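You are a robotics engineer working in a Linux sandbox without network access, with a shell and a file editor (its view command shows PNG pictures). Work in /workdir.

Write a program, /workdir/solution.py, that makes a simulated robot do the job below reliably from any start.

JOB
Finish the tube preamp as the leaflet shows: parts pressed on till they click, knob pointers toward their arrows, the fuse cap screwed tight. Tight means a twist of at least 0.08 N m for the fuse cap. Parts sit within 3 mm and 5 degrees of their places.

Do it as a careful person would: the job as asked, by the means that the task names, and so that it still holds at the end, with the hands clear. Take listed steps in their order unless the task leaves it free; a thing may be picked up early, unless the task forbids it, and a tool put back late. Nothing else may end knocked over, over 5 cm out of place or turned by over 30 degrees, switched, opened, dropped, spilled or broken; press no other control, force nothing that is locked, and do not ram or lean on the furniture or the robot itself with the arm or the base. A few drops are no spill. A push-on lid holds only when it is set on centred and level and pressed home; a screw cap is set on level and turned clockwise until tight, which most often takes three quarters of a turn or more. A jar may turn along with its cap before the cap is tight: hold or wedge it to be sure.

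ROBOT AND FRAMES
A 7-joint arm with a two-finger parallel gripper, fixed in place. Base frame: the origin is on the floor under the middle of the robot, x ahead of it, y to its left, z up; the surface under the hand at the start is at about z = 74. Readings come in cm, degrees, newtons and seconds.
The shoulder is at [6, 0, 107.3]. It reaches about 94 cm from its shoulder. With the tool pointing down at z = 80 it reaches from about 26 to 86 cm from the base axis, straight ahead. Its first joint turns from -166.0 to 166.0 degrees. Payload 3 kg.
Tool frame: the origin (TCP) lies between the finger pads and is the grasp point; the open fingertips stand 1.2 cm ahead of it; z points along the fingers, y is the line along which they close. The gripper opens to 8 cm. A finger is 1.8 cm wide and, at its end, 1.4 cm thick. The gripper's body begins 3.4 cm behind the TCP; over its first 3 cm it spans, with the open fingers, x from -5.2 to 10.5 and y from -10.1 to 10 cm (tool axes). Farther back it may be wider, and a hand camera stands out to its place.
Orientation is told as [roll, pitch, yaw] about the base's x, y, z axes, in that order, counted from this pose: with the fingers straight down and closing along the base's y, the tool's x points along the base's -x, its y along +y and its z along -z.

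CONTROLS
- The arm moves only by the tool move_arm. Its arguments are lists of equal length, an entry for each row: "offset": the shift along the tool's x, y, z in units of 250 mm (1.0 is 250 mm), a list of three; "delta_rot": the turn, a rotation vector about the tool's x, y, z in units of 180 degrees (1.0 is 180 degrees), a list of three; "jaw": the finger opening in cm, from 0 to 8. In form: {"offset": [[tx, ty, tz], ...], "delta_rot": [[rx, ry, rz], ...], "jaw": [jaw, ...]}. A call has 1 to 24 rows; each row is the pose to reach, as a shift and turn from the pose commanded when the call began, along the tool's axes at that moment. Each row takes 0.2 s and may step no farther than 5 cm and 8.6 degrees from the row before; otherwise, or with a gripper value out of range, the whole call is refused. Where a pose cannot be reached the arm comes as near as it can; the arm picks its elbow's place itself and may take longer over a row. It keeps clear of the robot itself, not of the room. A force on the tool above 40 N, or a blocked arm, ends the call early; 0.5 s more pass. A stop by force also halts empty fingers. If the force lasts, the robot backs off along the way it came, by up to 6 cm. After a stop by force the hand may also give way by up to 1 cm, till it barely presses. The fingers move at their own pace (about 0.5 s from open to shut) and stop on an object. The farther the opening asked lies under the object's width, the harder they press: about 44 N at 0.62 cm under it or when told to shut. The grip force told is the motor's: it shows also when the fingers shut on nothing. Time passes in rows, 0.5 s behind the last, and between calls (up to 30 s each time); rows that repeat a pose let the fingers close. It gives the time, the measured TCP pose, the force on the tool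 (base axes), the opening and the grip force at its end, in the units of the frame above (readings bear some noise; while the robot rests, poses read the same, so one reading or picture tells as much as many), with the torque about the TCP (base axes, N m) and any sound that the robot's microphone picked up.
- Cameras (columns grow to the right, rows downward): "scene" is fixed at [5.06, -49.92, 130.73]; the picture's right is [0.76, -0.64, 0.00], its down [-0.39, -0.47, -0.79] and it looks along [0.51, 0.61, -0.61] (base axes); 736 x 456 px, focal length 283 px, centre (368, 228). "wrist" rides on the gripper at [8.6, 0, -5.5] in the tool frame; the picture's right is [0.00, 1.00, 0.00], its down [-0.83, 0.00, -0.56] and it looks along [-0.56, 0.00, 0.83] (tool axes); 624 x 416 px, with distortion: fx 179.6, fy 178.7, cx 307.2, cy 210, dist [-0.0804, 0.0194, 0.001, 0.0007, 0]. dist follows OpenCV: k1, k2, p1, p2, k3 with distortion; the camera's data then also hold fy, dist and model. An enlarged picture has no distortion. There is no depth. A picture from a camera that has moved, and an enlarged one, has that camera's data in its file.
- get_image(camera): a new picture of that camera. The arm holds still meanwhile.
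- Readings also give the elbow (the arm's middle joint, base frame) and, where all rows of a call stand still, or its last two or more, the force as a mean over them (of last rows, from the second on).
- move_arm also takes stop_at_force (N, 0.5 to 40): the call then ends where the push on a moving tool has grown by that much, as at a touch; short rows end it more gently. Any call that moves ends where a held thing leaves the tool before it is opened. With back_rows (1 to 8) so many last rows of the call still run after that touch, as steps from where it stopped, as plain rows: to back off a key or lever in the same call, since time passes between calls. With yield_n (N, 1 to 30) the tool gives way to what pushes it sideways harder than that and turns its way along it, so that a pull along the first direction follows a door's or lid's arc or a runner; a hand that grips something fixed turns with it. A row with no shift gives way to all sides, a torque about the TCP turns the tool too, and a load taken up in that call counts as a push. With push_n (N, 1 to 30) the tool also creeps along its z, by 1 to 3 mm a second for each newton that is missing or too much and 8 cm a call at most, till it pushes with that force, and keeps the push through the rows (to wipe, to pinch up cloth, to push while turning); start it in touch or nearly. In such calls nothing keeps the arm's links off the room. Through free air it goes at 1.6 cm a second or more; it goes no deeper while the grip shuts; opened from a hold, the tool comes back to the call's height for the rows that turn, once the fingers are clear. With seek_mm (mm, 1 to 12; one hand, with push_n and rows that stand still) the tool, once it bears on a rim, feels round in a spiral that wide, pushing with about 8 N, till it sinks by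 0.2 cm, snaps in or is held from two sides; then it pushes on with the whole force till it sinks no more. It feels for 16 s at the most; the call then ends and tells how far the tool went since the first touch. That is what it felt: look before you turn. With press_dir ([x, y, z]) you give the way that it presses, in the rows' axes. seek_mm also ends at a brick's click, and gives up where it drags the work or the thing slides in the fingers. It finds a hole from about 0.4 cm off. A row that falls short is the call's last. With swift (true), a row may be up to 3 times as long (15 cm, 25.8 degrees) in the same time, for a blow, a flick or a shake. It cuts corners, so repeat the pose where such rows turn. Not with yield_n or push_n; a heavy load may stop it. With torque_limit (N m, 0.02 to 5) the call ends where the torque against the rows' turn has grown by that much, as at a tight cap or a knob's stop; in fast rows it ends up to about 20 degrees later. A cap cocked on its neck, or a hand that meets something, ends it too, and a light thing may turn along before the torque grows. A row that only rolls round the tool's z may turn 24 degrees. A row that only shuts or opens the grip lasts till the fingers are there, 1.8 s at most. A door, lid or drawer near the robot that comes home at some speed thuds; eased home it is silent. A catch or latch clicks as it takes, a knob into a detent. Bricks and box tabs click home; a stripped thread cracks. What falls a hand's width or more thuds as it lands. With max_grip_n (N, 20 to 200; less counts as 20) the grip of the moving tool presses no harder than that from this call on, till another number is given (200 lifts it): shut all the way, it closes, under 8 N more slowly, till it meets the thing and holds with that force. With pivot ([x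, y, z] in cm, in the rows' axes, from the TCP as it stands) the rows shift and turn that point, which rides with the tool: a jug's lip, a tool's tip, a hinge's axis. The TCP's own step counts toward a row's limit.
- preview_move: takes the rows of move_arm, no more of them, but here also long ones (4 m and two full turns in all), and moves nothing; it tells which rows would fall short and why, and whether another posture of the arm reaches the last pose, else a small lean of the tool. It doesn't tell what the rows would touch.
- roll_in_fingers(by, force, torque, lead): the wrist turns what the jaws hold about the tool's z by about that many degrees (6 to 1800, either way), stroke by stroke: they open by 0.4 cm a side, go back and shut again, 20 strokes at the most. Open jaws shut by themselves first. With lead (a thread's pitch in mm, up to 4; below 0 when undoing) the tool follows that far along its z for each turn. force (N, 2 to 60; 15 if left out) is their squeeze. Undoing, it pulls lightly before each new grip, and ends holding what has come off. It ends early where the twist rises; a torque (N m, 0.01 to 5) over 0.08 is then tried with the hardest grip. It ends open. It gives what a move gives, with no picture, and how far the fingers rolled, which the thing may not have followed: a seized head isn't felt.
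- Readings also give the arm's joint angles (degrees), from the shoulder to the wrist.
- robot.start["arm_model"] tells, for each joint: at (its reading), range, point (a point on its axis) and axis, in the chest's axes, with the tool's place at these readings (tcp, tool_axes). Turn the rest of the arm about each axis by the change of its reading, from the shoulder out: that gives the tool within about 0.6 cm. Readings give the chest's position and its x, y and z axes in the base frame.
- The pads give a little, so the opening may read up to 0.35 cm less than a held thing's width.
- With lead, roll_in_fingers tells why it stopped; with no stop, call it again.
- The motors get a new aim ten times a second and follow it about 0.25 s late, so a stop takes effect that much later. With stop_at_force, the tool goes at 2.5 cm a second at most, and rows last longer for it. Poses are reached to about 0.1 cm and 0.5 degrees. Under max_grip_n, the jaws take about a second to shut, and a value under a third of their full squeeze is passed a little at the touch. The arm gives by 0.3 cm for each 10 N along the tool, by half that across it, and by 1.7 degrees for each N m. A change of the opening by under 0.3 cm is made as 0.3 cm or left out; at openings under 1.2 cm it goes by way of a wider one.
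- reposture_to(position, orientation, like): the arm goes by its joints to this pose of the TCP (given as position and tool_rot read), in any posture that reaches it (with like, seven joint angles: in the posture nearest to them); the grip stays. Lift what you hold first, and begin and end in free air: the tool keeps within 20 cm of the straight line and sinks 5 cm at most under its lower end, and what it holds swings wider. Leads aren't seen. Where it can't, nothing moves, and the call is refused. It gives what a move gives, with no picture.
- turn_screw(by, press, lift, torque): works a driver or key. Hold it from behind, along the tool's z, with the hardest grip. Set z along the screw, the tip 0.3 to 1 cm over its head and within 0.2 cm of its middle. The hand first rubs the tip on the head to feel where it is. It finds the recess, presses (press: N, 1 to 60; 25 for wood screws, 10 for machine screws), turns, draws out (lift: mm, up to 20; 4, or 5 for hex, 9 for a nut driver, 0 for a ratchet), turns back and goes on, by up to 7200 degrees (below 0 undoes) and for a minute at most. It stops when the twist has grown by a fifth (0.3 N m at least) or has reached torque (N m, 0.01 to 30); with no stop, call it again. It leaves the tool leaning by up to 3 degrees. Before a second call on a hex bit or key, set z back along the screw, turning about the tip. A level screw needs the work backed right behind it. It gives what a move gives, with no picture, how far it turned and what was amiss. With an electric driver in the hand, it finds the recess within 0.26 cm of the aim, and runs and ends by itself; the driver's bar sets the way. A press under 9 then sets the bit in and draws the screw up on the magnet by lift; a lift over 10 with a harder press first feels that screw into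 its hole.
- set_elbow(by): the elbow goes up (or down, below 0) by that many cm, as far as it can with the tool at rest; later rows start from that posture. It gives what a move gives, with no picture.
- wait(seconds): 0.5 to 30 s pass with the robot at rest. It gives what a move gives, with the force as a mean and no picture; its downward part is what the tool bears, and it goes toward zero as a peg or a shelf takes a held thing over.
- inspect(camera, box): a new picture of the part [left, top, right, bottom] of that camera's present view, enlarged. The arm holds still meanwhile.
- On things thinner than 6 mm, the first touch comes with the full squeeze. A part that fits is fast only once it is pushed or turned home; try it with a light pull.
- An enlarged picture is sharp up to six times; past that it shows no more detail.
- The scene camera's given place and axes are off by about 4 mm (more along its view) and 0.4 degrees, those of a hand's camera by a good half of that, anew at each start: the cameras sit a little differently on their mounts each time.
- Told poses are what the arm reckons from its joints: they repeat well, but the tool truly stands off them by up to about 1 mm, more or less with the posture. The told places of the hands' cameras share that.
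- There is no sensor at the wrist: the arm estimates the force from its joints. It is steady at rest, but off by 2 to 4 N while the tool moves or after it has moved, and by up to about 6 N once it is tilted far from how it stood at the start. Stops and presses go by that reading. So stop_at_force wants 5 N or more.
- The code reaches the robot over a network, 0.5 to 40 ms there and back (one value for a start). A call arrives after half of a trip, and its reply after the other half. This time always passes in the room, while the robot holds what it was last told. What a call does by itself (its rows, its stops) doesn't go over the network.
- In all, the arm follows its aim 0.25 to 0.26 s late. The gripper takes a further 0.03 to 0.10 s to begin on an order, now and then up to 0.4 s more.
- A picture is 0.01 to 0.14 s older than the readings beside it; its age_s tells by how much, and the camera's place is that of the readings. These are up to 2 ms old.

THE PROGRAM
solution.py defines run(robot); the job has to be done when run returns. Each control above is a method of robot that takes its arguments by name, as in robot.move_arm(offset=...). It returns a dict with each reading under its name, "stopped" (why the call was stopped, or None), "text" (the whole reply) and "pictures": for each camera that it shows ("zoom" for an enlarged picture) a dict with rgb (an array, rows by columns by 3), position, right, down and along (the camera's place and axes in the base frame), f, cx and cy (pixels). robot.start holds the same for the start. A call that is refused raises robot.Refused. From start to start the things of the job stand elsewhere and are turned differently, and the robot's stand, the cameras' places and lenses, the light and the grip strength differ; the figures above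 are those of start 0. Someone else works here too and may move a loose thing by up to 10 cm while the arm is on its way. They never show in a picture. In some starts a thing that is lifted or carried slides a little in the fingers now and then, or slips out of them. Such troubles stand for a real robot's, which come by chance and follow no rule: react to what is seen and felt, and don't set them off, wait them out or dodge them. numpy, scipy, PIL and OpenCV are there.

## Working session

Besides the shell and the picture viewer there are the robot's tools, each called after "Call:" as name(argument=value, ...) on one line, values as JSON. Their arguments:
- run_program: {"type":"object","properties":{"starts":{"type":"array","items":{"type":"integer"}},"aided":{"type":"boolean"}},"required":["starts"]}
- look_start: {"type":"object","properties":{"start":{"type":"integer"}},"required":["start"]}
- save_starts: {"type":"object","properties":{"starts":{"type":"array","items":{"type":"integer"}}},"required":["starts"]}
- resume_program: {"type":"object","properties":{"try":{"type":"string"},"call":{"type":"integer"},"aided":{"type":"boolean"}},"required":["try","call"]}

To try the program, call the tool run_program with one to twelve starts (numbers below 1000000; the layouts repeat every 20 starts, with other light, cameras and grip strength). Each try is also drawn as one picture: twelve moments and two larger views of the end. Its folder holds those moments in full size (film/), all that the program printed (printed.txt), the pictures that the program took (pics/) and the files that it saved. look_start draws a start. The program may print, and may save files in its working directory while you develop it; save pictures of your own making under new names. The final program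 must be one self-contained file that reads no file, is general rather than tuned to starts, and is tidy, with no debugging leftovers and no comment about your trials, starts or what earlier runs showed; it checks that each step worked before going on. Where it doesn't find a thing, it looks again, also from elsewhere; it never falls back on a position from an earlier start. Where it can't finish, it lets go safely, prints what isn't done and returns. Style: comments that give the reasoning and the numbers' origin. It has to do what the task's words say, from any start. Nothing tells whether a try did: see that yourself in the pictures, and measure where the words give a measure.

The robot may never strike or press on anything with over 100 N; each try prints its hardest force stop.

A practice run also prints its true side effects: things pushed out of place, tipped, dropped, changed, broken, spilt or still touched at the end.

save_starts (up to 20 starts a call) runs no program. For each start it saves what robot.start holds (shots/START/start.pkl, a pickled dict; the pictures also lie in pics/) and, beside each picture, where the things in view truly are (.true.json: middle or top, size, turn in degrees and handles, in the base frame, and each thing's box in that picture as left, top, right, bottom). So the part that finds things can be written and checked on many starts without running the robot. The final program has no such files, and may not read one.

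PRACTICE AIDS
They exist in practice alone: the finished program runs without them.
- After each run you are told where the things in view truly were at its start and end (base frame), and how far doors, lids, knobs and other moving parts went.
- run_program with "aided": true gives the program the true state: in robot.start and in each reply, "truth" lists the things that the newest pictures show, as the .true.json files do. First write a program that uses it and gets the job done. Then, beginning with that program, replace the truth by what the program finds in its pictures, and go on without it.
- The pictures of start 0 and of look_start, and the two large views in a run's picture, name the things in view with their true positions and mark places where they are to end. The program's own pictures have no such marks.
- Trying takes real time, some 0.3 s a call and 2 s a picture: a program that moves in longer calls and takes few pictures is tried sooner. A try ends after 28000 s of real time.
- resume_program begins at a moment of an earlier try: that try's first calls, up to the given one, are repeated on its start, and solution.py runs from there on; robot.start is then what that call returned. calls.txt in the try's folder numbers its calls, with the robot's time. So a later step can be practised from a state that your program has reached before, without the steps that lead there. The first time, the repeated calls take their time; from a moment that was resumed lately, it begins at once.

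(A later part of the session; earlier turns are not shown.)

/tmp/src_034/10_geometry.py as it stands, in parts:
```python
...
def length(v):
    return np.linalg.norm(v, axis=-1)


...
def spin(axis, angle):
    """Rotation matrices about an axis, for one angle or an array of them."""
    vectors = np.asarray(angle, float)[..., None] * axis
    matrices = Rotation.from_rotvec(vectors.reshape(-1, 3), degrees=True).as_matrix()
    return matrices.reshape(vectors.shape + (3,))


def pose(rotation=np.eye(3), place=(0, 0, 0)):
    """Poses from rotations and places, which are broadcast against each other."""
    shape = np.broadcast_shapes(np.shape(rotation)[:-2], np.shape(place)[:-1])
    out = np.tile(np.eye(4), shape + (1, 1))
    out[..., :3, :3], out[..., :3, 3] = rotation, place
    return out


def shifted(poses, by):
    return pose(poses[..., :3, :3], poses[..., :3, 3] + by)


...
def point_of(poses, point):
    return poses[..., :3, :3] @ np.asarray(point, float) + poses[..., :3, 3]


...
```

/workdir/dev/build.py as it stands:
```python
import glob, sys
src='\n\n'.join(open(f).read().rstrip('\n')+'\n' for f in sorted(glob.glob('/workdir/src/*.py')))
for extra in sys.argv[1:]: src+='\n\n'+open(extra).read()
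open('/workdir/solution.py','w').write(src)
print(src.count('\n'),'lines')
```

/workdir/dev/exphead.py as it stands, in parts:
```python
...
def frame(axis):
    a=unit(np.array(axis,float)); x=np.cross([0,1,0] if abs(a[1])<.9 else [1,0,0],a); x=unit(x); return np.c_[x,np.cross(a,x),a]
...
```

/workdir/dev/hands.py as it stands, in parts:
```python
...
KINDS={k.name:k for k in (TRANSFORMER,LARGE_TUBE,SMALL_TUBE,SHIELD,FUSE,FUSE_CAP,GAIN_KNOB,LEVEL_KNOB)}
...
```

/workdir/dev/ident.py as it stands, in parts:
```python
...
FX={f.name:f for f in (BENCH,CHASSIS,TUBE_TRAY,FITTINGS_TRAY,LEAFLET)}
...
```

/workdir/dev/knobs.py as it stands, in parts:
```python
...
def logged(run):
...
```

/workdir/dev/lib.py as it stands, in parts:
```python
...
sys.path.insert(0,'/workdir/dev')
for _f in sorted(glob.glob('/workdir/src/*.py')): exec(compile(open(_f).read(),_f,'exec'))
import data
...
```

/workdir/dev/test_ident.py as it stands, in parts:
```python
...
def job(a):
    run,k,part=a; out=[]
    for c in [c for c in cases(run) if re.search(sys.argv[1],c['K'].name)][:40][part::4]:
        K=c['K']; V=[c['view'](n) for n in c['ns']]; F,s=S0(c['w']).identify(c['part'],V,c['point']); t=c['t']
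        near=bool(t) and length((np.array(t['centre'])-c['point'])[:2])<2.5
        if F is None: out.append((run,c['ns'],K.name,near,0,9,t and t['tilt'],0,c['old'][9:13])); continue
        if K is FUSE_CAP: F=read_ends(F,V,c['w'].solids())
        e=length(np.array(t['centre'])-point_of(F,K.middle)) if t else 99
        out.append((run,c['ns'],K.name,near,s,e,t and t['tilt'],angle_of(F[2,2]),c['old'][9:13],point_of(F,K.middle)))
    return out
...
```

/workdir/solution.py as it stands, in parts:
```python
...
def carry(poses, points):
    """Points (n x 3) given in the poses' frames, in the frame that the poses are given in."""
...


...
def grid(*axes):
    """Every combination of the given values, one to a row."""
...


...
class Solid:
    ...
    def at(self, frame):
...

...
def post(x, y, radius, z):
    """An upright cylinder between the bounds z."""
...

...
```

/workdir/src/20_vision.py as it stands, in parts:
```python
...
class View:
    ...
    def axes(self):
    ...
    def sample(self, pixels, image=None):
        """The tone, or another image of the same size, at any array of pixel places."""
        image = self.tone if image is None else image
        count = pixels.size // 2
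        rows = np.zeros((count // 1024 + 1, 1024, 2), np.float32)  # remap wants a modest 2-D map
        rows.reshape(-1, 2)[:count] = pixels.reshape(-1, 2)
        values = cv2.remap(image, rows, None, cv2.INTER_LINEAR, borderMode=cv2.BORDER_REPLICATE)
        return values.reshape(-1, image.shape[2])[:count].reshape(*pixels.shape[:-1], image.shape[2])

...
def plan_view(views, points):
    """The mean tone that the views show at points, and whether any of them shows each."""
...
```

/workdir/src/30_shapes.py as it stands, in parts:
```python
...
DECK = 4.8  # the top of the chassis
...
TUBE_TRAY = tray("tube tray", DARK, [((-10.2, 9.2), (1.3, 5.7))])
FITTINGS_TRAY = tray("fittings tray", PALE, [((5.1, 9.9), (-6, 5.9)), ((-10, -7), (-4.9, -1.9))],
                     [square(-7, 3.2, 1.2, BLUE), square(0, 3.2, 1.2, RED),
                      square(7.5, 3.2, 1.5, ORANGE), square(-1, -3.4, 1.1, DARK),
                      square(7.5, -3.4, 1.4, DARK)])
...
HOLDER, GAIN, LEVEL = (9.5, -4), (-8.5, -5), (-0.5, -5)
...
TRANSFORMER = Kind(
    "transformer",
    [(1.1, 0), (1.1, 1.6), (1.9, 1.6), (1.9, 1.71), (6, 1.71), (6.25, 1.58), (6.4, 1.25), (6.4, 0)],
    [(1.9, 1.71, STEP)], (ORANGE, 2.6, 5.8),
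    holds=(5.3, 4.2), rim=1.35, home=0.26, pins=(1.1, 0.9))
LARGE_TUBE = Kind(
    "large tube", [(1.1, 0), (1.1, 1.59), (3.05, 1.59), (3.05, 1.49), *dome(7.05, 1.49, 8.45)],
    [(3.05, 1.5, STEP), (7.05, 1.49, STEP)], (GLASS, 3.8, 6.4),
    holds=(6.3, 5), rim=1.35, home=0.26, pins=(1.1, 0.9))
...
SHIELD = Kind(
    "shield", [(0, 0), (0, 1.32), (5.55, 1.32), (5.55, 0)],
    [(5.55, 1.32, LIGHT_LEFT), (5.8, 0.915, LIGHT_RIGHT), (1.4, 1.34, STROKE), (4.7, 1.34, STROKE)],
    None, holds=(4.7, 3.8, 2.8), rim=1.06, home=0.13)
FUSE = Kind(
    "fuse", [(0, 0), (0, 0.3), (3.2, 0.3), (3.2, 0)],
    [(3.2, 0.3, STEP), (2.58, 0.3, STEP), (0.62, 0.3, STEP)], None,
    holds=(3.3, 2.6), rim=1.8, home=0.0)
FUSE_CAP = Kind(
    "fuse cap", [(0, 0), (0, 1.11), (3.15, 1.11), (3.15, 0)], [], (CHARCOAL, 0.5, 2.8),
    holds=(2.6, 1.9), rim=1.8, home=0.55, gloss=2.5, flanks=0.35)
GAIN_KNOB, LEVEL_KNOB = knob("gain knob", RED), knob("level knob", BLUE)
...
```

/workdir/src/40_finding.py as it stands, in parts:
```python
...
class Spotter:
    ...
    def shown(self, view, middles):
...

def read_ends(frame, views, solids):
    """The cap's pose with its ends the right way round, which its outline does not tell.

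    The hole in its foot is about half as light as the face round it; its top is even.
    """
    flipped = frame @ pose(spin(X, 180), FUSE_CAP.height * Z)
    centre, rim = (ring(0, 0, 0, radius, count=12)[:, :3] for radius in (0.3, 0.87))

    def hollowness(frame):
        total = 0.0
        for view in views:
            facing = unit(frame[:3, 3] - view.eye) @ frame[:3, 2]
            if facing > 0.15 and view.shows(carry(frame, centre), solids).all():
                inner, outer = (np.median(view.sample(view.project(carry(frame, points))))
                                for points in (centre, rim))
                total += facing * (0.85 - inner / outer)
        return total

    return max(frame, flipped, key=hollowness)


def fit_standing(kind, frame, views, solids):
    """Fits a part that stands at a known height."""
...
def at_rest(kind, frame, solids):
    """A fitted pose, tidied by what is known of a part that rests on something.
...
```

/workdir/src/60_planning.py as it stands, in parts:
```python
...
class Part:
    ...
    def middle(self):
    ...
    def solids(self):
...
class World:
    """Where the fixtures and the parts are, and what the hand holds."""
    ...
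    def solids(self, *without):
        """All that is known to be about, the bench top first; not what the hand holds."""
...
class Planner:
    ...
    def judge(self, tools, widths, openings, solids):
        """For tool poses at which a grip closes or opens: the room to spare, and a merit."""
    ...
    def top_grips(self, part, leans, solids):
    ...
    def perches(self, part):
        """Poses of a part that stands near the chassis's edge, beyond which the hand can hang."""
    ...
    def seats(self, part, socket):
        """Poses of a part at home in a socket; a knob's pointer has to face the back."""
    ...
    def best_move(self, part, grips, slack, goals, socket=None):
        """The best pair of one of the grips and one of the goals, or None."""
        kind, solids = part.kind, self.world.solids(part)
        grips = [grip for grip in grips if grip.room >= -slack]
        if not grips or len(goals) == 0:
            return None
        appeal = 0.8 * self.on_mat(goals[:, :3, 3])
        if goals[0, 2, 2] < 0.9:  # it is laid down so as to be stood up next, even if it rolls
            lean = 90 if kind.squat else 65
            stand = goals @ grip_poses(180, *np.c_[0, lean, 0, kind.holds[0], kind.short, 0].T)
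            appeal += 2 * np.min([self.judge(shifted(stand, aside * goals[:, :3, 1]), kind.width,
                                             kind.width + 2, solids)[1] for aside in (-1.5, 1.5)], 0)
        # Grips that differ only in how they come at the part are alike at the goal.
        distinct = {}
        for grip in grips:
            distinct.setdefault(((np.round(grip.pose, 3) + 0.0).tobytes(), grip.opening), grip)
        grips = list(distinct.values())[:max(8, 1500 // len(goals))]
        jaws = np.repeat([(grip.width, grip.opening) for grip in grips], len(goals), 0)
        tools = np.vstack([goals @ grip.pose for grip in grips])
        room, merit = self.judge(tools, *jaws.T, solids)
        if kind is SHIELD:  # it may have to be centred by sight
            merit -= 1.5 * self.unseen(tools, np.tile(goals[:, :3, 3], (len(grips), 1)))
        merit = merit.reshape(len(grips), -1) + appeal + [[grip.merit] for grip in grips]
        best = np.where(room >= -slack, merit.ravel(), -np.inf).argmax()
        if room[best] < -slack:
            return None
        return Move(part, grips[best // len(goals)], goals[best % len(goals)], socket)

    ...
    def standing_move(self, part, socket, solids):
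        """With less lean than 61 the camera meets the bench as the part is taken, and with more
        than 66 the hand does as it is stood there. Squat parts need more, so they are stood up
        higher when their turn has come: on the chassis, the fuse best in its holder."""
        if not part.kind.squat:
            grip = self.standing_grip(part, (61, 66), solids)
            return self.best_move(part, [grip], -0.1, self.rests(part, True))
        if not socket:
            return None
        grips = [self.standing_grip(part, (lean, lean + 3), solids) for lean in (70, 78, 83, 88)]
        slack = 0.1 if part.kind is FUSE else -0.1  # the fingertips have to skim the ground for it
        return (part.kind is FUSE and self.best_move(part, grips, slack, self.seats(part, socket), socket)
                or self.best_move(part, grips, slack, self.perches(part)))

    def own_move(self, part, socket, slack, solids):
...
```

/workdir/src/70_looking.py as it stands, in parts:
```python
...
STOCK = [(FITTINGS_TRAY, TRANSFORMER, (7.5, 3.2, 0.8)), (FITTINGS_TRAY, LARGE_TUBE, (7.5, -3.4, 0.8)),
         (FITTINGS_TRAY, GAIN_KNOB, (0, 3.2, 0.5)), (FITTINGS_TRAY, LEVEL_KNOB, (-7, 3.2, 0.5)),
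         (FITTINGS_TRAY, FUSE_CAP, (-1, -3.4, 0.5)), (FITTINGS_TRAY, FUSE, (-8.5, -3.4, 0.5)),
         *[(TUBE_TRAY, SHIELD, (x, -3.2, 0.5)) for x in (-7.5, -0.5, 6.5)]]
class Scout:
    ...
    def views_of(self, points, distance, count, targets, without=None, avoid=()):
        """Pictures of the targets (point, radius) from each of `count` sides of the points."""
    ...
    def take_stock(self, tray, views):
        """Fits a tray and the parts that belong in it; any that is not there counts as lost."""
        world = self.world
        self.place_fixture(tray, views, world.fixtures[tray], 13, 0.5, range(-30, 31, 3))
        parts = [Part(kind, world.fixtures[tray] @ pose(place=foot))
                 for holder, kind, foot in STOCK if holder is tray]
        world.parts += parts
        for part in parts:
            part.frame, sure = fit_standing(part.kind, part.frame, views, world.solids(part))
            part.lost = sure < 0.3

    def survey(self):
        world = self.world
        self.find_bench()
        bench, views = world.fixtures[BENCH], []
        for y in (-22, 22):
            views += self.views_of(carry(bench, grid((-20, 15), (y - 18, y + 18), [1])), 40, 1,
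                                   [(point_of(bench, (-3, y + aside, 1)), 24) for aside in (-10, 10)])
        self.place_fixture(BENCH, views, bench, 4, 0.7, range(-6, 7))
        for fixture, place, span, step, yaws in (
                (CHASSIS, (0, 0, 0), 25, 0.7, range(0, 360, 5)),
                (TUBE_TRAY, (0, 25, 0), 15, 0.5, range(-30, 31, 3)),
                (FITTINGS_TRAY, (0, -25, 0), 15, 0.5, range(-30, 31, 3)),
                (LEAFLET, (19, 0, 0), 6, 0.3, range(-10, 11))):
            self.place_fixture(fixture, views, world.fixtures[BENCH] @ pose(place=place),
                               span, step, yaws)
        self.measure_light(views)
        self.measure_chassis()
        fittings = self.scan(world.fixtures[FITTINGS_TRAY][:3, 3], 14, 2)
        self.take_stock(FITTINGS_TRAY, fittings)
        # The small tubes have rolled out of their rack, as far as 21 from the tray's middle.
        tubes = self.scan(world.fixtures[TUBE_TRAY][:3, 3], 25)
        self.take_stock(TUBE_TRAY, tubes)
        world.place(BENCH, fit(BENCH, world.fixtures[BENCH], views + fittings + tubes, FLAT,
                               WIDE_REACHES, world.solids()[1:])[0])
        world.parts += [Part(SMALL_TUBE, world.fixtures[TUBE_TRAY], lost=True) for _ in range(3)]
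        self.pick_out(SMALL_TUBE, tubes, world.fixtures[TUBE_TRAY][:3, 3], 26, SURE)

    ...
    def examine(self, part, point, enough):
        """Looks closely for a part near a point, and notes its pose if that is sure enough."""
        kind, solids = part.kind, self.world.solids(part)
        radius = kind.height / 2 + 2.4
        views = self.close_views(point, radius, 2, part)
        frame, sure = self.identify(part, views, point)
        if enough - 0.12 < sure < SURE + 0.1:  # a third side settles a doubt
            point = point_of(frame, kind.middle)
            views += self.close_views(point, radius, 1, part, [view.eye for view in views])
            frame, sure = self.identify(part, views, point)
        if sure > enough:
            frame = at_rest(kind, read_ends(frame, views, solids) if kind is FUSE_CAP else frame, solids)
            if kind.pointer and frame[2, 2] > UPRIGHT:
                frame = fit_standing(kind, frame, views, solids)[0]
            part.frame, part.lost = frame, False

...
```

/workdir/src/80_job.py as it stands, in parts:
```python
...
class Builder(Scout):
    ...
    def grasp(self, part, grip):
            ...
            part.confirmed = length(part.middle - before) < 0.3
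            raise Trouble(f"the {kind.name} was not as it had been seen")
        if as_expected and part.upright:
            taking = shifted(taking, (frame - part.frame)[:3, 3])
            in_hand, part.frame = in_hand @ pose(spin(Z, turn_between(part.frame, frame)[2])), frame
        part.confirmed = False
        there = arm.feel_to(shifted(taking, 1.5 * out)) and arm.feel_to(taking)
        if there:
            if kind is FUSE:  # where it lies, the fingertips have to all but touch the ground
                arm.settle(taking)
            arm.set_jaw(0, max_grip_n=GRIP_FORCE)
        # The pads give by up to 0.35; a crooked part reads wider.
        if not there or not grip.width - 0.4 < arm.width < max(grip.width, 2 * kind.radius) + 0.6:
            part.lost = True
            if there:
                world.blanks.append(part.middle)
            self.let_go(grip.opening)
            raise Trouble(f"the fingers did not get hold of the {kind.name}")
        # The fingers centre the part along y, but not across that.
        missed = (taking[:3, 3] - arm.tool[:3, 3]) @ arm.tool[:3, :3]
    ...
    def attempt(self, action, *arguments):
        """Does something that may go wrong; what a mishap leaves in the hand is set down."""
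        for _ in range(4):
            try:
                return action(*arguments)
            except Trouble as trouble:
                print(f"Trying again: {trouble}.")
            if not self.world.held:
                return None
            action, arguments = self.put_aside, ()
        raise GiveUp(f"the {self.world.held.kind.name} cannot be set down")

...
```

```bash
cd /workdir && export OMP_NUM_THREADS=1 && cat > dev/test_cap_stand.py <<'EOF'
exec(open('/workdir/dev/ident.py').read())
C=[]
for run in sorted(glob.glob('/workdir/runs/03[0156]*')):
    run=run.split('/')[-1]
    L,pics,view=logged(run)
    for n,r in pics.items():
        if 'point' not in r: continue
        for a,F,lost,so,held in r['parts']:
            if a=='fuse cap' and not held and not lost and so is None and F[2,2]>.98 and length(point_of(F,FUSE_CAP.middle)-r['point'])<.01:
                t=[t for t in r['truth'] if t['name']=='fuse cap']
                w=World(); w.fixtures={FX[a]:G for a,G in L['fixtures'].items()}
                w.parts=[Part(KINDS[a],G,l,False,s) for a,G,l,s,h in r['parts'] if a!='fuse cap']
                C.append((run,n,view(n),F,t[0] if t else None,w.solids()))
for fl in (1,.5,.35):
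    FUSE_CAP.flanks=fl; out=[]; gh=[]
    for run,n,v,F,t,sol in C:
        G,s=fit_standing(FUSE_CAP,F,[v],sol)
        e=length((np.array(t['centre'])-point_of(G,FUSE_CAP.middle))[:2]) if t else 99
        out.append('%s:%.2f/%.2f'%(run[-2:],s,e))
        for d in ((2.5,0,0),(-2.5,0,0),(0,2.5,0),(0,-2.5,0)):
            gh.append(fit_standing(FUSE_CAP,shifted(F,np.array(d)),[v],sol)[1])
    print(fl,' '.join(out)); print('  ghosts',np.sort(gh)[-8:])
EOF
time python3 dev/test_cap_stand.py; time timeout 500 python3 dev/test_wide.py cap '036*' '029*' '027*'
```

```text
1 40:0.77/0.06 41:0.72/0.04 42:0.79/0.03 43:0.71/0.06 46:0.76/0.02 54:0.76/0.03 55:0.79/0.01 57:0.83/0.12 44:0.81/0.22 45:0.73/0.09 47:0.80/0.12 48:0.82/0.04 49:0.01/6.07 49:0.82/0.11 50:0.83/0.07 51:0.87/0.08 52:0.72/0.10 53:0.79/0.07 56:0.83/0.03 58:0.80/0.12 59:0.74/0.08 42:0.80/0.01 47:0.80/0.14 21:0.85/0.17 21:0.69/0.16 44:0.68/0.34 44:0.76/0.09 50:0.85/0.05 53:0.82/0.05
  ghosts [0.29 0.31 0.32 0.34 0.35 0.35 0.36 0.36]
0.5 40:0.80/0.06 41:0.77/0.03 42:0.81/0.03 43:0.76/0.06 46:0.79/0.02 54:0.79/0.02 55:0.81/0.01 57:0.85/0.12 44:0.83/0.22 45:0.77/0.09 47:0.83/0.12 48:0.83/0.04 49:0.01/6.08 49:0.84/0.11 50:0.84/0.07 51:0.88/0.08 52:0.76/0.10 53:0.82/0.07 56:0.85/0.04 58:0.81/0.12 59:0.75/0.08 42:0.81/0.01 47:0.83/0.14 21:0.87/0.18 21:0.66/0.16 44:0.71/0.35 44:0.77/0.09 50:0.87/0.05 53:0.84/0.06
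  ghosts [0.24 0.24 0.25 0.25 0.27 0.27 0.3  0.32]
0.35 40:0.82/0.06 41:0.80/0.03 42:0.81/0.04 43:0.78/0.06 46:0.80/0.02 54:0.80/0.02 55:0.83/0.01 57:0.86/0.12 44:0.83/0.21 45:0.80/0.09 47:0.84/0.13 48:0.84/0.04 49:0.01/6.13 49:0.85/0.12 50:0.85/0.07 51:0.89/0.08 52:0.78/0.10 53:0.84/0.07 56:0.86/0.04 58:0.82/0.13 59:0.76/0.08 42:0.82/0.01 47:0.84/0.14 21:0.87/0.18 21:0.64/0.17 44:0.73/0.35 44:0.77/0.09 50:0.87/0.05 53:0.85/0.06
  ghosts [0.23 0.23 0.23 0.24 0.24 0.24 0.29 0.3 ]

036_start44 42 fuse cap span 14 true [45.5 28.2 75.2] tilt 90 rank 0 sure 0.38; others [0.31 0.27 0.22 0.21] 12s
036_start50 47 fuse cap span 14 true [44.3 21.6 75.2] tilt 90 rank 0 sure 0.38; others [0.37 0.31 0.31 0.29] 12s
036_start53 49 fuse cap span 14 true [46.6 25.2 75.2] tilt 90 rank 0 sure 0.34; others [0.3  0.3  0.29 0.28] 14s
036_start53 74 fuse cap span 14 true [46.6 25.2 75.2] tilt 90 rank 0 sure 0.41; others [0.31 0.3  0.3  0.29] 9s
036_start53 113 fuse cap span 25 true [46.6 25.2 75.2] tilt 90 rank 0 sure 0.54; others [0.42 0.41 0.36 0.36] 33s
029_start22 45 fuse cap span 14 true [66.3 -7.2 76.1] tilt 0 rank 0 sure 0.79; others [0.41 0.38 0.37 0.36] 10s
029_start24 44 fuse cap span 14 true [44.2 11.3 75.2] tilt 90 rank 0 sure 0.74; others [0.22 0.2  0.2  0.2 ] 10s
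029_start24 64 fuse cap span 14 true [54.2 29.7 80.4] tilt 0 rank 0 sure 0.73; others [0.51 0.47 0.46 0.46] 9s
029_start27 40 fuse cap span 14 true [54.5 11.5 80.4] tilt 180 rank 0 sure 0.59; others [0.34 0.33 0.33 0.33] 10s
029_start30 43 fuse cap span 14 true [43.5 47.9 75.2] tilt 90 rank 0 sure 0.43; others [0.35 0.35 0.22 0.21] 8s
029_start30 67 fuse cap span 25 true [43.5 47.9 75.2] tilt 90 rank 0 sure 0.60; others [0.51 0.48 0.46 0.41] 41s
029_start30 126 fuse cap span 25 true [43.5 47.9 75.2] tilt 90 rank 0 sure 0.55; others [0.35 0.32 0.31 0.31] 58s




real	0m9.245s
user	0m8.748s
sys	0m0.300s

real	2m39.258s
user	3m42.758s
sys	0m1.227s
```

```bash
cd /workdir
cp -r src /tmp/src_037; python3 dev/build.py dev/trace.py dev/exp_scatter.py
```

```text
2254 lines
```

Call:
run_program(starts=[50,53], aided=true)

```text
start 50: the program ran to its end; ended at 723 s after 425 calls; force stops 0; side effects: none; picture: runs/037_start50/film.png
truly, at the start (base frame, cm): preamp chassis middle [61.6, 17.8, 78.9], turned 114.0 degrees; small tube middle [57.5, 49.0, 76.1], turned -59.0 degrees; small tube middle [79.5, 47.1, 75.5], turned 170.0 degrees; small tube middle [50.7, 42.1, 75.1], turned -41.0 degrees; tube shield middle [61.5, 39.8, 77.2], turned -90.0 degrees; tube shield middle [68.5, 39.8, 77.2], turned -90.0 degrees; tube shield middle [75.5, 39.8, 77.2], turned -90.0 degrees; large tube middle [76.5, -10.4, 78.9], turned -90.0 degrees; plug-in transformer middle [76.5, -3.8, 77.9], turned -90.0 degrees; gain knob middle [69.0, -3.8, 75.5], turned -90.0 degrees; level knob middle [62.0, -3.8, 75.5], turned -90.0 degrees; fuse cap middle [68.0, -10.4, 76.1], turned -90.0 degrees
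truly, at the end (base frame, cm): preamp chassis middle [61.6, 17.8, 78.9], turned 115.0 degrees; small tube middle [57.5, 49.0, 76.1], turned -59.0 degrees; small tube middle [79.5, 47.1, 75.5], turned 170.0 degrees; small tube middle [50.7, 42.1, 75.1], turned -41.0 degrees; tube shield middle [61.5, 39.8, 77.2], turned -90.0 degrees; tube shield middle [68.5, 39.8, 77.2], turned -90.0 degrees; tube shield middle [75.5, 39.8, 77.2], turned -90.0 degrees; large tube middle [76.5, -10.4, 78.9], turned -90.0 degrees; plug-in transformer middle [76.5, -3.8, 77.9], turned -90.0 degrees; gain knob middle [69.7, 12.2, 80.0], turned 115.0 degrees; level knob middle [66.4, 19.5, 80.0], turned 115.0 degrees; fuse cap middle [61.3, 28.1, 80.9], turned 54.0 degrees; preamp leaflet middle [96.7, 18.0, 87.3], turned -89.0 degrees; tube tray middle [69.0, 43.0, 74.9], turned -90.0 degrees; fittings tray middle [69.0, -7.0, 74.9], turned -90.0 degrees; yellow plug middle [88.7, 45.0, 75.1], turned -90.0 degrees
Trying again: no grip can be had on the fuse.
Trying again: no grip can be had on the fuse.
Not installed: transformer, large tube, small tube, small tube, small tube, shield, shield, shield

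start 53: the program ran to its end; ended at 790 s after 464 calls; force stops 0; side effects: none; picture: runs/037_start53/film.png
truly, at the start (base frame, cm): preamp chassis middle [71.0, 2.8, 78.9], turned -102.0 degrees; small tube middle [75.1, 41.8, 75.1], turned 130.0 degrees; small tube middle [64.0, 19.7, 75.8], turned -114.0 degrees; small tube middle [76.9, 23.0, 75.5], turned 122.0 degrees; tube shield middle [61.5, 24.8, 77.2], turned -90.0 degrees; tube shield middle [68.5, 24.8, 77.2], turned -90.0 degrees; tube shield middle [75.4, 24.9, 77.2], turned -90.0 degrees; large tube middle [76.5, -25.4, 78.9], turned -90.0 degrees; plug-in transformer middle [76.5, -18.8, 77.9], turned -90.0 degrees; gain knob middle [69.0, -18.8, 75.5], turned -90.0 degrees; level knob middle [62.0, -18.8, 75.5], turned -90.0 degrees; fuse cap middle [68.0, -25.4, 76.1], turned -90.0 degrees
truly, at the end (base frame, cm): preamp chassis middle [71.0, 2.8, 78.9], turned -102.0 degrees; small tube middle [75.1, 41.8, 75.1], turned 130.0 degrees; small tube middle [64.0, 19.7, 75.8], turned -114.0 degrees; small tube middle [76.9, 23.0, 75.5], turned 122.0 degrees; tube shield middle [61.5, 24.8, 77.2], turned -90.0 degrees; tube shield middle [68.5, 24.8, 77.2], turned -90.0 degrees; tube shield middle [75.4, 24.9, 77.2], turned -90.0 degrees; large tube middle [76.5, -25.4, 78.9], turned -90.0 degrees; plug-in transformer middle [76.5, -18.8, 77.9], turned -90.0 degrees; gain knob middle [67.9, 12.2, 80.0], turned -102.0 degrees; level knob middle [66.2, 4.3, 80.0], turned -101.0 degrees; fuse cap middle [65.0, -5.6, 80.9], turned -150.0 degrees; tube tray middle [69.0, 28.0, 74.9], turned -90.0 degrees; preamp leaflet middle [97.6, 4.1, 87.3], turned -90.0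 degrees; fittings tray middle [69.0, -22.0, 74.9], turned -90.0 degrees; yellow plug middle [88.7, 30.0, 75.1], turned -90.0 degrees
Not installed: transformer, large tube, small tube, small tube, small tube, shield, shield, shield
```

```bash
cd /workdir && for s in 50 53; do echo == $s; grep -v "push_n\|stock lost: \[\]" runs/037_start$s/trace.txt | sed -n '/DROP/,$p' | cut -c1-170 | head -75; done
```

```text
== 50
   DROP fuse [40.11 27.95 74.  ]
    identify 0.69 2 [39.56 26.59 74.24] true-est [-0.06  0.01  0.06] tilt 90/90
[c130 p31 t170]   examine fuse [40.51 28.71 76.4 ] True true-est [-0.06  0.01 -0.  ] tilt 90/90
[c130 p31 t170] TAKE fuse [39.56 26.59 74.3 ] lean 90 tilt 0 short 1.00 open 2.27 room -0.01
    refit fuse True shift [ 0.04  0.08 -0.17] turn 1.7 true-est [-0.1  -0.07  0.17] tilt 90/92
[c141 p32 t188]  SET DOWN upright [53.36 25.59 83.8 ]
     . 147  {'stop_at_force': 7} [53.34, 26.6, 86.88] foot 83.82 F [0.4, -2.8, -4.1] w 0.48 stopped in row 8: the force on the tool changed by as much as was asked; the c
    identify 0.80 2 [53.29 25.61 85.28] true-est [ 0.01 -0.01  0.12] tilt 0/179
[c160 p34 t218]   examine fuse [53.34 25.59 85.4 ] True true-est [ 0.01 -0.01 -0.  ] tilt 0/180
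[c160 p34 t218] TROUBLE no grip can be had on the fuse
    identify 0.73 2 [53.33 25.61 85.29] true-est [-0.03 -0.01  0.11] tilt 0/179
[c169 p36 t246]   examine fuse [53.29 25.61 85.4 ] True true-est [-0.03 -0.01 -0.  ] tilt 0/180
[c169 p36 t246] TROUBLE no grip can be had on the fuse
    identify 0.66 2 [53.32 25.62 85.3 ] true-est [-0.02 -0.02  0.1 ] tilt 0/1
[c177 p38 t272]   examine fuse [53.33 25.61 85.4 ] True true-est [-0.02 -0.02 -0.  ] tilt 0/0
[c177 p38 t272] TAKE fuse [53.32 25.62 85.4 ] lean 0 tilt 0 short 0.00 open 3.00 room 0.35
    refit fuse True shift [ 0.01  0.07 -0.  ] turn 0.0 true-est [-0.03 -0.09  0.  ] tilt 0/0
[c191 p39 t290]  INSTALL (9.5, -4)
    in hand: width 0.51  true-est [ 0.06 -0.04 -0.06] tilt 0/0
    refit fuse True shift [-0.02 -0.01 -0.  ] turn 0.0 true-est [ 0.01 -0.04  0.  ] tilt 0/0
RESULT fuse DONE True False true-est [-0.02 -0.06 -0.  ] tilt 0/0
[c208 p42 t309] TAKE fuse cap [ 68.05 -10.4   76.07] lean 10 tilt 10 short 0.00 open 4.62 room 0.35
    refit fuse cap True shift [-0.06 -0.05 -0.  ] turn 0.0 true-est [0.01 0.05 0.03] tilt 0/0
   DROP fuse cap [40.12 19.95 74.  ]
    identify 0.62 2 [41.34 20.38 75.37] true-est [-0.04  0.02  0.23] tilt 0/1
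[c236 p45 t360]   examine fuse cap [40.53 20.01 76.38] True true-est [-0.04  0.02  0.02] tilt 0/0
[c236 p45 t360] TAKE fuse cap [41.34 20.38 75.58] lean 0 tilt 0 short 0.00 open 4.62 room 0.00
    refit fuse cap True shift [-0.02  0.03 -0.  ] turn 0.0 true-est [-0.02 -0.01  0.03] tilt 0/0
[c246 p46 t378]  INSTALL (9.5, -4)
    in hand: width 2.23  true-est [-0.   -0.    0.04] tilt 1/0
     . 260 roll_in_fingers {'by': 700, 'force': 20, 'torque': 0.12, 'lead': 1.2} [61.32, 28.15, 82.03] foot 79.47 F [1.25, -0.93, -1.67] w 3.52   (700.0, [-0.03, -0.06, 0
     . 261 roll_in_fingers {'by': 700, 'force': 20, 'torque': 0.12, 'lead': 1.2} [61.34, 28.21, 81.97] foot 79.41 F [-0.54, -0.35, -2.18] w 3.52 the twist at the wrist ro
RESULT fuse cap DONE True False true-est [-0.02 -0.06  6.07] tilt 1/0
[c264 p48 t477] TAKE gain knob [69.02 -3.79 75.49] lean 10 tilt 10 short 0.00 open 5.30 room 0.35
    refit gain knob True shift [-0.   -0.02 -0.  ] turn 0.2 true-est [-0.02  0.01  0.01] tilt 0/0 yaw -90.0/-89.9
   DROP gain knob [40.15  7.95 74.  ]
    identify 0.81 2 [41.45  6.87 74.89] true-est [-0.05  0.03  0.11] tilt 0/1 yaw 54.0/-0.0
[c290 p51 t519]   examine gain knob [40.78  7.16 75.8 ] True true-est [-0.05  0.05  0.02] tilt 0/0 yaw 54.0/54.7
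[c290 p51 t519] TAKE gain knob [41.45  6.85 74.98] lean 0 tilt 0 short 0.00 open 4.30 room 0.00
    refit gain knob True shift [ 0.03  0.05 -0.  ] turn 0.3 true-est [-0.08  0.    0.02] tilt 0/0 yaw 54.0/54.5
[c299 p52 t538]  INSTALL (-8.5, -5)
    in hand: width 2.06  true-est [-0.03 -0.15 -0.01] tilt 0/0 yaw 115.0/114.3
    refit gain knob True shift [-0.06  0.05 -0.  ] turn 0.9 true-est [ 0.01 -0.07  0.  ] tilt 0/0 yaw 115.0/115.6
RESULT gain knob DONE True False true-est [-0.05 -0.02  0.  ] tilt 0/0 yaw 115.0/115.6
[c321 p55 t568] TAKE level knob [62.04 -3.8  75.49] lean 20 tilt 20 short 0.00 open 4.30 room 0.35
    refit level knob True shift [ 0.03 -0.01 -0.01] turn 0.0 true-est [-0.08  0.01  0.02] tilt 0/0 yaw -90.0/-89.8
   DROP level knob [46.15  5.96 74.  ]
    identify 0.00 2  
[c347 p58 t613]   examine level knob [46.18  6.68 75.8 ] False 
[c347 p58 t613]   scan [46.18  6.68 75.8 ] 14
    identify 0.76 2 [42.47  0.45 75.15] true-est [-0.07  0.05  0.05] tilt 101/102 yaw 109.0/-59.5
[c370 p63 t639]   examine level knob [42.67  0.59 75.18] True true-est [-0.07  0.05 -0.08] tilt 101/102 yaw 109.0/-135.5
[c370 p63 t639] TAKE level knob [42.47  0.45 75.28] lean 91 tilt 11 short 0.72 open 3.82 room 0.35
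    refit level knob True shift [-0.17 -0.06 -0.32] turn 1.0 true-est [0.1  0.11 0.23] tilt 101/101 yaw 109.0/-135.5
[c379 p64 t656]  SET DOWN upright [53.36 25.59 83.8 ]
     . 385  {'stop_at_force': 7} [53.12, 26.28, 85.87] foot 84.00 F [-1.8, -2.2, -2.6] w 2.02 stopped in row 6: the force on the tool changed by as much as was asked; the
    identify 0.54 2 [53.51 25.64 84.7 ] true-est [-0.01 -0.04  0.1 ] tilt 0/1 yaw 82.0/0.0
[c397 p66 t684]   examine level knob [53.39 25.58 84.8 ] True true-est [ 0.   -0.04  0.02] tilt 0/0 yaw 82.0/82.6
[c397 p66 t684] TAKE level knob [53.5  25.64 84.78] lean 0 tilt 0 short 0.00 open 5.30 room 0.35
    refit level knob True shift [-0.01 -0.04 -0.  ] turn 0.2 true-est [0.01 0.   0.02] tilt 0/0 yaw 82.0/82.5
[c406 p67 t700]  INSTALL (-0.5, -5)
    in hand: width 2.06  true-est [-0.09  0.    0.01] tilt 0/0 yaw 115.0/114.8
    refit level knob True shift [ 0.02  0.   -0.  ] turn 0.0 true-est [-0.02  0.01  0.  ] tilt 0/0 yaw 115.0/114.7
RESULT level knob DONE True False true-est [-0.01  0.01 -0.  ] tilt 0/0 yaw 115.0/114.7
[c425 p70 t723] END cpu 97
== 53
   DROP fuse [48.76  0.85 74.  ]
    identify 0.69 2 [48.65  0.39 74.34] true-est [-0.05  0.01 -0.04] tilt 90/95
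[c139 p33 t195]   examine fuse [48.95  1.91 76.4 ] True true-est [-0.05  0.01 -0.  ] tilt 90/90
[c139 p33 t195] TAKE fuse [48.65  0.39 74.3 ] lean 90 tilt 0 short 1.00 open 2.27 room -0.01
    refit fuse True shift [ 0.04  0.04 -0.16] turn 1.1 true-est [-0.09 -0.03  0.16] tilt 90/91
[c153 p34 t219]  INSTALL (9.5, -4)
    in hand: width 0.46  true-est [-0.1   0.01 -0.19] tilt 1/0
    refit fuse True shift [ 0.07  0.04 -0.  ] turn 0.0 true-est [-0.14 -0.02 -0.  ] tilt 0/0
RESULT fuse DONE True False true-est [-0.07  0.01 -0.  ] tilt 0/0
[c171 p37 t242] TAKE fuse cap [ 68.05 -25.45  76.07] lean 10 tilt 10 short 0.00 open 4.62 room 0.35
    refit fuse cap True shift [-0.05  0.01 -0.  ] turn 0.0 true-est [0.   0.04 0.03] tilt 0/0
   DROP fuse cap [46.64 24.84 74.  ]
    identify 0.52 2 [46.62 25.15 75.12] true-est [-0.02  0.05  0.08] tilt 90/95
[c198 p40 t286]   examine fuse cap [46.5  24.11 76.38] True true-est [-0.02  0.05  0.09] tilt 90/90
[c198 p40 t286] TAKE fuse cap [46.62 25.15 75.11] lean 88 tilt 2 short 0.64 open 3.80 room 0.29
    refit fuse cap True shift [-0.02  0.07 -0.03] turn 0.8 true-est [ 0.   -0.01  0.12] tilt 90/89
[c208 p41 t305]  SET DOWN upright [73.08 -8.41 83.8 ]
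     . 215  {'stop_at_force': 7} [72.93, -9.01, 86.49] foot 83.87 F [-0.9, 3.9, 0.7] w 2.19 stopped in row 7: the force on the tool changed by as much as was asked; the c
    identify 0.61 2 [72.78 -8.33 85.28] true-est [-0.08 -0.07  0.12] tilt 0/177
[c227 p43 t338]   examine fuse cap [73.16 -8.39 85.38] True true-est [-0.08 -0.07  0.02] tilt 0/0
[c227 p43 t338] TAKE fuse cap [72.78 -8.33 85.38] lean 0 tilt 0 short 0.00 open 4.62 room 0.35
    refit fuse cap True shift [-0.02 -0.09 -0.  ] turn 0.0 true-est [-0.06  0.01  0.03] tilt 0/0
[c237 p44 t357]  INSTALL (9.5, -4)
    in hand: width 2.22  true-est [-0.03 -0.07  0.03] tilt 0/0
     . 251 roll_in_fingers {'by': 700, 'force': 20, 'torque': 0.12, 'lead': 1.2} [65.03, -5.63, 81.76] foot 79.25 F [1.45, 1.23, -0.14] w 3.55   (700.0, [-0.02, 0.03, 0.0
     . 252 roll_in_fingers {'by': 700, 'force': 20, 'torque': 0.12, 'lead': 1.2} [65.05, -5.65, 81.67] foot 79.16 F [-0.03, 1.54, -1.33] w 3.55 the twist at the wrist ros
RESULT fuse cap DONE True False true-est [-0.07 -0.09  6.07] tilt 0/0
[c255 p46 t476] TAKE gain knob [ 69.02 -18.84  75.49] lean 10 tilt 10 short 0.00 open 5.30 room 0.35
    refit gain knob True shift [-0.   -0.01 -0.  ] turn 0.5 true-est [-0.02  0.05  0.01] tilt 0/0 yaw -90.0/-89.8
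   DROP gain knob [48.69 14.85 74.  ]
    identify 0.00 2  
[c281 p49 t517]   examine gain knob [49.03 16.   75.8 ] False 
[c281 p49 t517]   scan [49.03 16.   75.8 ] 14
    identify 0.76 2 [49.52  7.86 75.08] true-est [-0.02 -0.06  0.12] tilt 101/102 yaw 14.0/-13.4
[c304 p54 t543]   examine gain knob [49.55  7.85 75.01] True true-est [-0.02 -0.06 -0.08] tilt 101/102 yaw 14.0/-101.5
[c304 p54 t543] TAKE gain knob [49.52  7.86 75.28] lean 91 tilt 12 short 0.69 open 4.18 room 0.11
    refit gain knob True shift [-0.02 -0.05 -0.23] turn 1.2 true-est [ 0.   -0.    0.15] tilt 101/101 yaw 14.0/-101.5
[c314 p55 t567]  SET DOWN upright [73.08 -8.41 83.8 ]
     . 321  {'stop_at_force': 7} [72.89, -9.04, 85.76] foot 83.94 F [-0.1, 4.4, -0.4] w 1.99 stopped in row 8: the force on the tool changed by as much as was asked; the 
    identify 0.73 2 [73.08 -8.29 84.75] true-est [ 0.02 -0.01  0.05] tilt 0/0 yaw -91.0/-0.0
[c333 p57 t599]   examine gain knob [73.12 -8.43 84.8 ] True true-est [ 0.02 -0.01  0.01] tilt 0/0 yaw -91.0/-90.4
[c333 p57 t599] TAKE gain knob [73.08 -8.29 84.79] lean 0 tilt 0 short 0.00 open 4.30 room 0.35
    refit gain knob True shift [ 0.06 -0.08 -0.  ] turn 0.1 true-est [-0.03  0.07  0.02] tilt 0/0 yaw -91.0/-90.5
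[c343 p58 t618]  INSTALL (-8.5, -5)
    in hand: width 2.04  true-est [-0.03  0.03  0.03] tilt 0/0 yaw -101.0/-101.8
    refit gain knob True shift [-0.01  0.06 -0.  ] turn 0.7 true-est [-0.01  0.04  0.  ] tilt 0/0 yaw -102.0/-101.2
RESULT gain knob DONE True False true-est [-0.02  0.1  -0.  ] tilt 0/0 yaw -102.0/-101.2
[c362 p61 t641] TAKE level knob [ 62.04 -18.87  75.49] lean 20 tilt 20 short 0.00 open 4.30 room 0.35
    refit level knob True shift [-0.08  0.03 -0.  ] turn 0.1 true-est [0.04 0.05 0.01] tilt 0/0 yaw -90.0/-89.8
   DROP level knob [46.73  6.84 74.  ]
    identify 0.00 2  
[c386 p64 t678]   examine level knob [46.59  7.19 75.8 ] False 
[c386 p64 t678]   scan [46.59  7.19 75.8 ] 14
    identify 0.65 2 [42.12 13.03 75.12] true-est [-0.02 -0.03  0.08] tilt 101/103 yaw 19.0/60.3
[c408 p69 t705]   examine level knob [42.01 13.06 75.35] True true-est [-0.02 -0.03 -0.08] tilt 101/102 yaw 19.0/134.7
[c408 p69 t705] TAKE level knob [42.12 13.03 75.28] lean 72 tilt 30 short 0.86 open 4.49 room 0.34
    refit level knob True shift [-0.07  0.11 -0.23] turn 1.3 true-est [ 0.05 -0.14  0.15] tilt 101/103 yaw 19.0/134.7
[c417 p70 t721]  SET DOWN upright [63.76 -0.31 78.8 ]
     . 423  {'stop_at_force': 7} [62.89, 0.02, 80.74] foot 78.89 F [-1.8, 2.4, -1.8] w 1.98 stopped in row 7: the force on the tool changed by as much as was asked; the c
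    identify 0.61 2 [63.7  -0.28 79.73] true-est [-0.1  -0.02  0.07] tilt 0/2 yaw 137.0/-0.0
[c435 p72 t748]   examine level knob [63.7  -0.28 79.8 ] True true-est [-0.1  -0.    0.01] tilt 0/0 yaw 137.0/136.8
[c435 p72 t748] TAKE level knob [63.7  -0.3  79.79] lean 0 tilt 0 short 0.00 open 4.30 room 0.35
    refit level knob True shift [-0.06  0.06 -0.  ] turn 0.2 true-est [-0.04 -0.06  0.02] tilt 0/0 yaw 137.0/136.6
[c444 p73 t764]  INSTALL (-0.5, -5)
    in hand: width 2.01  true-est [ 0.02 -0.01  0.05] tilt 1/0 yaw -101.0/-102.0
    refit level knob True shift [-0.04  0.03 -0.  ] turn 1.2 true-est [-0.03 -0.01  0.  ] tilt 0/0 yaw -101.0/-100.7
RESULT level knob DONE True False true-est [-0.06  0.02 -0.  ] tilt 0/0 yaw -101.0/-100.7
[c464 p76 t790] END cpu 70
```

```bash
cd /workdir && python3 - <<'EOF'
import re
def sub(f,a,b):
    p='/workdir/src/'+f; s=open(p).read(); assert s.count(a)==1,(f,a,s.count(a)); open(p,'w').write(s.replace(a,b))
sub('40_finding.py','''def read_ends(frame, views, solids):
    """The cap's pose with its ends the right way round, which its outline does not tell.

    The hole in its foot is about half as light as the face round it; its top is even.
    """
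    flipped = frame @ pose(spin(X, 180), FUSE_CAP.height * Z)
    centre''','''def read_ends(kind, frame, views, solids):
    """A part's pose with its ends the right way round, where its outline does not tell.

    The fuse's ends are alike, so the upper one counts as its top. The hole in the cap's foot is
    about half as light as the face round it, while its top is even.
    """
    both = frame, frame @ pose(spin(X, 180), kind.height * Z)
    centre''')
sub('40_finding.py','''    return max(frame, flipped, key=hollowness)
''','''    if kind is FUSE:
        return max(both, key=lambda frame: frame[2, 2])
    return max(both, key=hollowness) if kind is FUSE_CAP else frame
''')
sub('70_looking.py','''at_rest(kind, read_ends(frame, views, solids) if kind is FUSE_CAP else frame, solids)''','''at_rest(kind, read_ends(kind, frame, views, solids), solids)''')
EOF
sed -i 's/F=read_ends(F,V/F=read_ends(K,F,V/' dev/*.py
awk 'length>100 {print FILENAME":"FNR": "length": "$0}' src/*.py; python3 -m pyflakes --version; python3 -m pylint --version; python3 -m flake8 --version
```

```text
src/20_vision.py:106: 101:         return values.reshape(-1, image.shape[2])[:count].reshape(*pixels.shape[:-1], image.shape[2])
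src/30_shapes.py:114: 102:      post(*HOLDER, 0.7, (0, DECK + 1.8)), *[post(*at, 0.5, (0, DECK + 1.4)) for at in (GAIN, LEVEL)]])
src/40_finding.py:77: 105:             edges = cv2.GaussianBlur(np.float32(np.dstack([doubled.real, doubled.imag])), (0, 0), pixels)
src/40_finding.py:253: 103:         rest = rest[(length(middles[rest] - middle) > apart) | (length(axes[rest] - axis) > apart / 2)]
src/60_planning.py:44: 101:         return ([solid.at(frame) for shape, frame in self.fixtures.items() for solid in shape.solids]
src/60_planning.py:327: 101:                                              kind.width + 2, solids)[1] for aside in (-1.5, 1.5)], 0)
src/60_planning.py:365: 102:             if move := self.best_move(part, self.top_grips(part, leans, solids), leeway, goals, goal):
src/60_planning.py:380: 106:         return (part.kind is FUSE and self.best_move(part, grips, slack, self.seats(part, socket), socket)
src/70_looking.py:13: 102: STOCK = [(FITTINGS_TRAY, TRANSFORMER, (7.5, 3.2, 0.8)), (FITTINGS_TRAY, LARGE_TUBE, (7.5, -3.4, 0.8)),
src/70_looking.py:63: 102:             view.hand += [solid.at(self.arm.tool @ world.in_hand) for solid in world.held.kind.solids]
src/70_looking.py:119: 104:             if plan_view(views, carry(old, grid((-8, 0, 8), (-5, 5), [fixture.level])))[1].mean() > 0.6:
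src/70_looking.py:175: 102:                                    [(point_of(bench, (-3, y + aside, 1)), 24) for aside in (-10, 10)])
python3.13: No module named pyflakes
python3.13: No module named pylint
python3.13: No module named flake8
```

```bash
cd /workdir && python3 - <<'EOF'
def sub(f,a,b):
    p='/workdir/src/'+f; s=open(p).read(); assert s.count(a)==1,(f,a,s.count(a)); open(p,'w').write(s.replace(a,b))
sub('20_vision.py','''        count = pixels.size // 2
''','''        count, depth = pixels.size // 2, image.shape[2]
''')
sub('20_vision.py','values.reshape(-1, image.shape[2])[:count].reshape(*pixels.shape[:-1], image.shape[2])','values.reshape(-1, depth)[:count].reshape(*pixels.shape[:-1], depth)')
sub('30_shapes.py','''     post(*HOLDER, 0.7, (0, DECK + 1.8)), *[post(*at, 0.5, (0, DECK + 1.4)) for at in (GAIN, LEVEL)]])''',
'''     *[post(*at, 0.5, (0, DECK + 1.4)) for at in (GAIN, LEVEL)],
     post(*HOLDER, 0.7, (0, DECK + 1.8))])''')
sub('40_finding.py','''            edges = cv2.GaussianBlur(np.float32(np.dstack([doubled.real, doubled.imag])), (0, 0), pixels)
''','''            edges = np.float32(np.dstack([doubled.real, doubled.imag]))
            edges = cv2.GaussianBlur(edges, (0, 0), pixels)
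''')
sub('40_finding.py','''        rest = rest[(length(middles[rest] - middle) > apart) | (length(axes[rest] - axis) > apart / 2)]
''','''        rest = rest[np.maximum(length(middles[rest] - middle), 2 * length(axes[rest] - axis)) > apart]
'''.replace("rest = rest[np.maximum(length(middles[rest] - middle), 2 * length(axes[rest] - axis)) > apart]",
"moved, turned = length(middles[rest] - middle), length(axes[rest] - axis)\n        rest = rest[(moved > apart) | (turned > apart / 2)]"))
sub('60_planning.py','''        return ([solid.at(frame) for shape, frame in self.fixtures.items() for solid in shape.solids]
                + [solid for part in parts for solid in part.solids])
''','''        fixed = [solid.at(at) for shape, at in self.fixtures.items() for solid in shape.solids]
        return fixed + [solid for part in parts for solid in part.solids]
''')
sub('60_planning.py','''            appeal += 2 * np.min([self.judge(shifted(stand, aside * goals[:, :3, 1]), kind.width,
                                             kind.width + 2, solids)[1] for aside in (-1.5, 1.5)], 0)
''','''            rolled = [shifted(stand, aside * goals[:, :3, 1]) for aside in (-1.5, 1.5)]
            appeal += 2 * np.min([self.judge(tools, kind.width, kind.width + 2, solids)[1]
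                                  for tools in rolled], 0)
''')
sub('60_planning.py','''            if move := self.best_move(part, self.top_grips(part, leans, solids), leeway, goals, goal):
''','''            grips = self.top_grips(part, leans, solids)
            if move := self.best_move(part, grips, leeway, goals, goal):
''')
sub('60_planning.py','''        slack = 0.1 if part.kind is FUSE else -0.1  # the fingertips have to skim the ground for it
        return (part.kind is FUSE and self.best_move(part, grips, slack, self.seats(part, socket), socket)
                or self.best_move(part, grips, slack, self.perches(part)))
''','''        if part.kind is not FUSE:
            return self.best_move(part, grips, -0.1, self.perches(part))
        slack = 0.1  # the fingertips have to skim the ground for it
        return (self.best_move(part, grips, slack, self.seats(part, socket), socket)
                or self.best_move(part, grips, slack, self.perches(part)))
''')
sub('70_looking.py','''STOCK = [(FITTINGS_TRAY, TRANSFORMER, (7.5, 3.2, 0.8)), (FITTINGS_TRAY, LARGE_TUBE, (7.5, -3.4, 0.8)),
         (FITTINGS_TRAY, GAIN_KNOB, (0, 3.2, 0.5)), (FITTINGS_TRAY, LEVEL_KNOB, (-7, 3.2, 0.5)),
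         (FITTINGS_TRAY, FUSE_CAP, (-1, -3.4, 0.5)), (FITTINGS_TRAY, FUSE, (-8.5, -3.4, 0.5)),
         *[(TUBE_TRAY, SHIELD, (x, -3.2, 0.5)) for x in (-7.5, -0.5, 6.5)]]
''','''STOCK = {FITTINGS_TRAY: [(TRANSFORMER, (7.5, 3.2, 0.8)), (LARGE_TUBE, (7.5, -3.4, 0.8)),
                         (GAIN_KNOB, (0, 3.2, 0.5)), (LEVEL_KNOB, (-7, 3.2, 0.5)),
                         (FUSE_CAP, (-1, -3.4, 0.5)), (FUSE, (-8.5, -3.4, 0.5))],
         TUBE_TRAY: [(SHIELD, (x, -3.2, 0.5)) for x in (-7.5, -0.5, 6.5)]}
''')
sub('70_looking.py','''        parts = [Part(kind, world.fixtures[tray] @ pose(place=foot))
                 for holder, kind, foot in STOCK if holder is tray]
''','''        parts = [Part(kind, world.fixtures[tray] @ pose(place=foot)) for kind, foot in STOCK[tray]]
''')
sub('70_looking.py','''            view.hand += [solid.at(self.arm.tool @ world.in_hand) for solid in world.held.kind.solids]
''','''            view.hand += Part(world.held.kind, self.arm.tool @ world.in_hand).solids
''')
sub('70_looking.py','''            if plan_view(views, carry(old, grid((-8, 0, 8), (-5, 5), [fixture.level])))[1].mean() > 0.6:
''','''            _, shown = plan_view(views, carry(old, grid((-8, 0, 8), (-5, 5), [fixture.level])))
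            if shown.mean() > 0.6:
''')
sub('70_looking.py','''            views += self.views_of(carry(bench, grid((-20, 15), (y - 18, y + 18), [1])), 40, 1,
                                   [(point_of(bench, (-3, y + aside, 1)), 24) for aside in (-10, 10)])
''','''            corners = carry(bench, grid((-20, 15), (y - 18, y + 18), [1]))
            targets = [(point_of(bench, (-3, y + aside, 1)), 24) for aside in (-10, 10)]
            views += self.views_of(corners, 40, 1, targets)
''')
sub('70_looking.py','''        # The small tubes have rolled out of their rack, as far as 21 from the tray's middle.
''','''        # The small tubes may have rolled out of their tray, so the view takes in twice its size.
''')
sub('80_job.py','''            except Trouble as trouble:
''','''            except (Trouble, self.arm.robot.Refused) as trouble:
''')
EOF
awk 'length>100 {print FILENAME":"FNR": "length": "$0}' src/*.py; grep -n STOCK dev/*.py | head; python3 dev/build.py; python3 - <<'EOF'
import ast,re,collections
s=open('/workdir/solution.py').read(); t=ast.parse(s)
names=collections.Counter(re.findall(r'[A-Za-z_]\w*',re.sub(r'#.*|""".*?"""','',s)))
defs=set()
for n in ast.walk(t):
    if isinstance(n,(ast.FunctionDef,ast.ClassDef)): defs.add(n.name)
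    if isinstance(n,ast.Name) and isinstance(n.ctx,ast.Store): defs.add(n.id)
    if isinstance(n,ast.Attribute) and isinstance(n.ctx,ast.Store): defs.add(n.attr)
    if isinstance(n,ast.arg): defs.add(n.arg)
print([d for d in defs if names[d]<2])
# unused locals / args
for f in ast.walk(t):
    if isinstance(f,ast.FunctionDef):
        st={n.id for n in ast.walk(f) if isinstance(n,ast.Name) and isinstance(n.ctx,ast.Store)}|{a.arg for a in f.args.args}
        ld={n.id for n in ast.walk(f) if isinstance(n,ast.Name) and isinstance(n.ctx,ast.Load)}
        u=st-ld-{'_','self'}
        if u: print(f.name,u)
EOF
```

```text
2163 lines
['__post_init__']
outline {'eye'}
```

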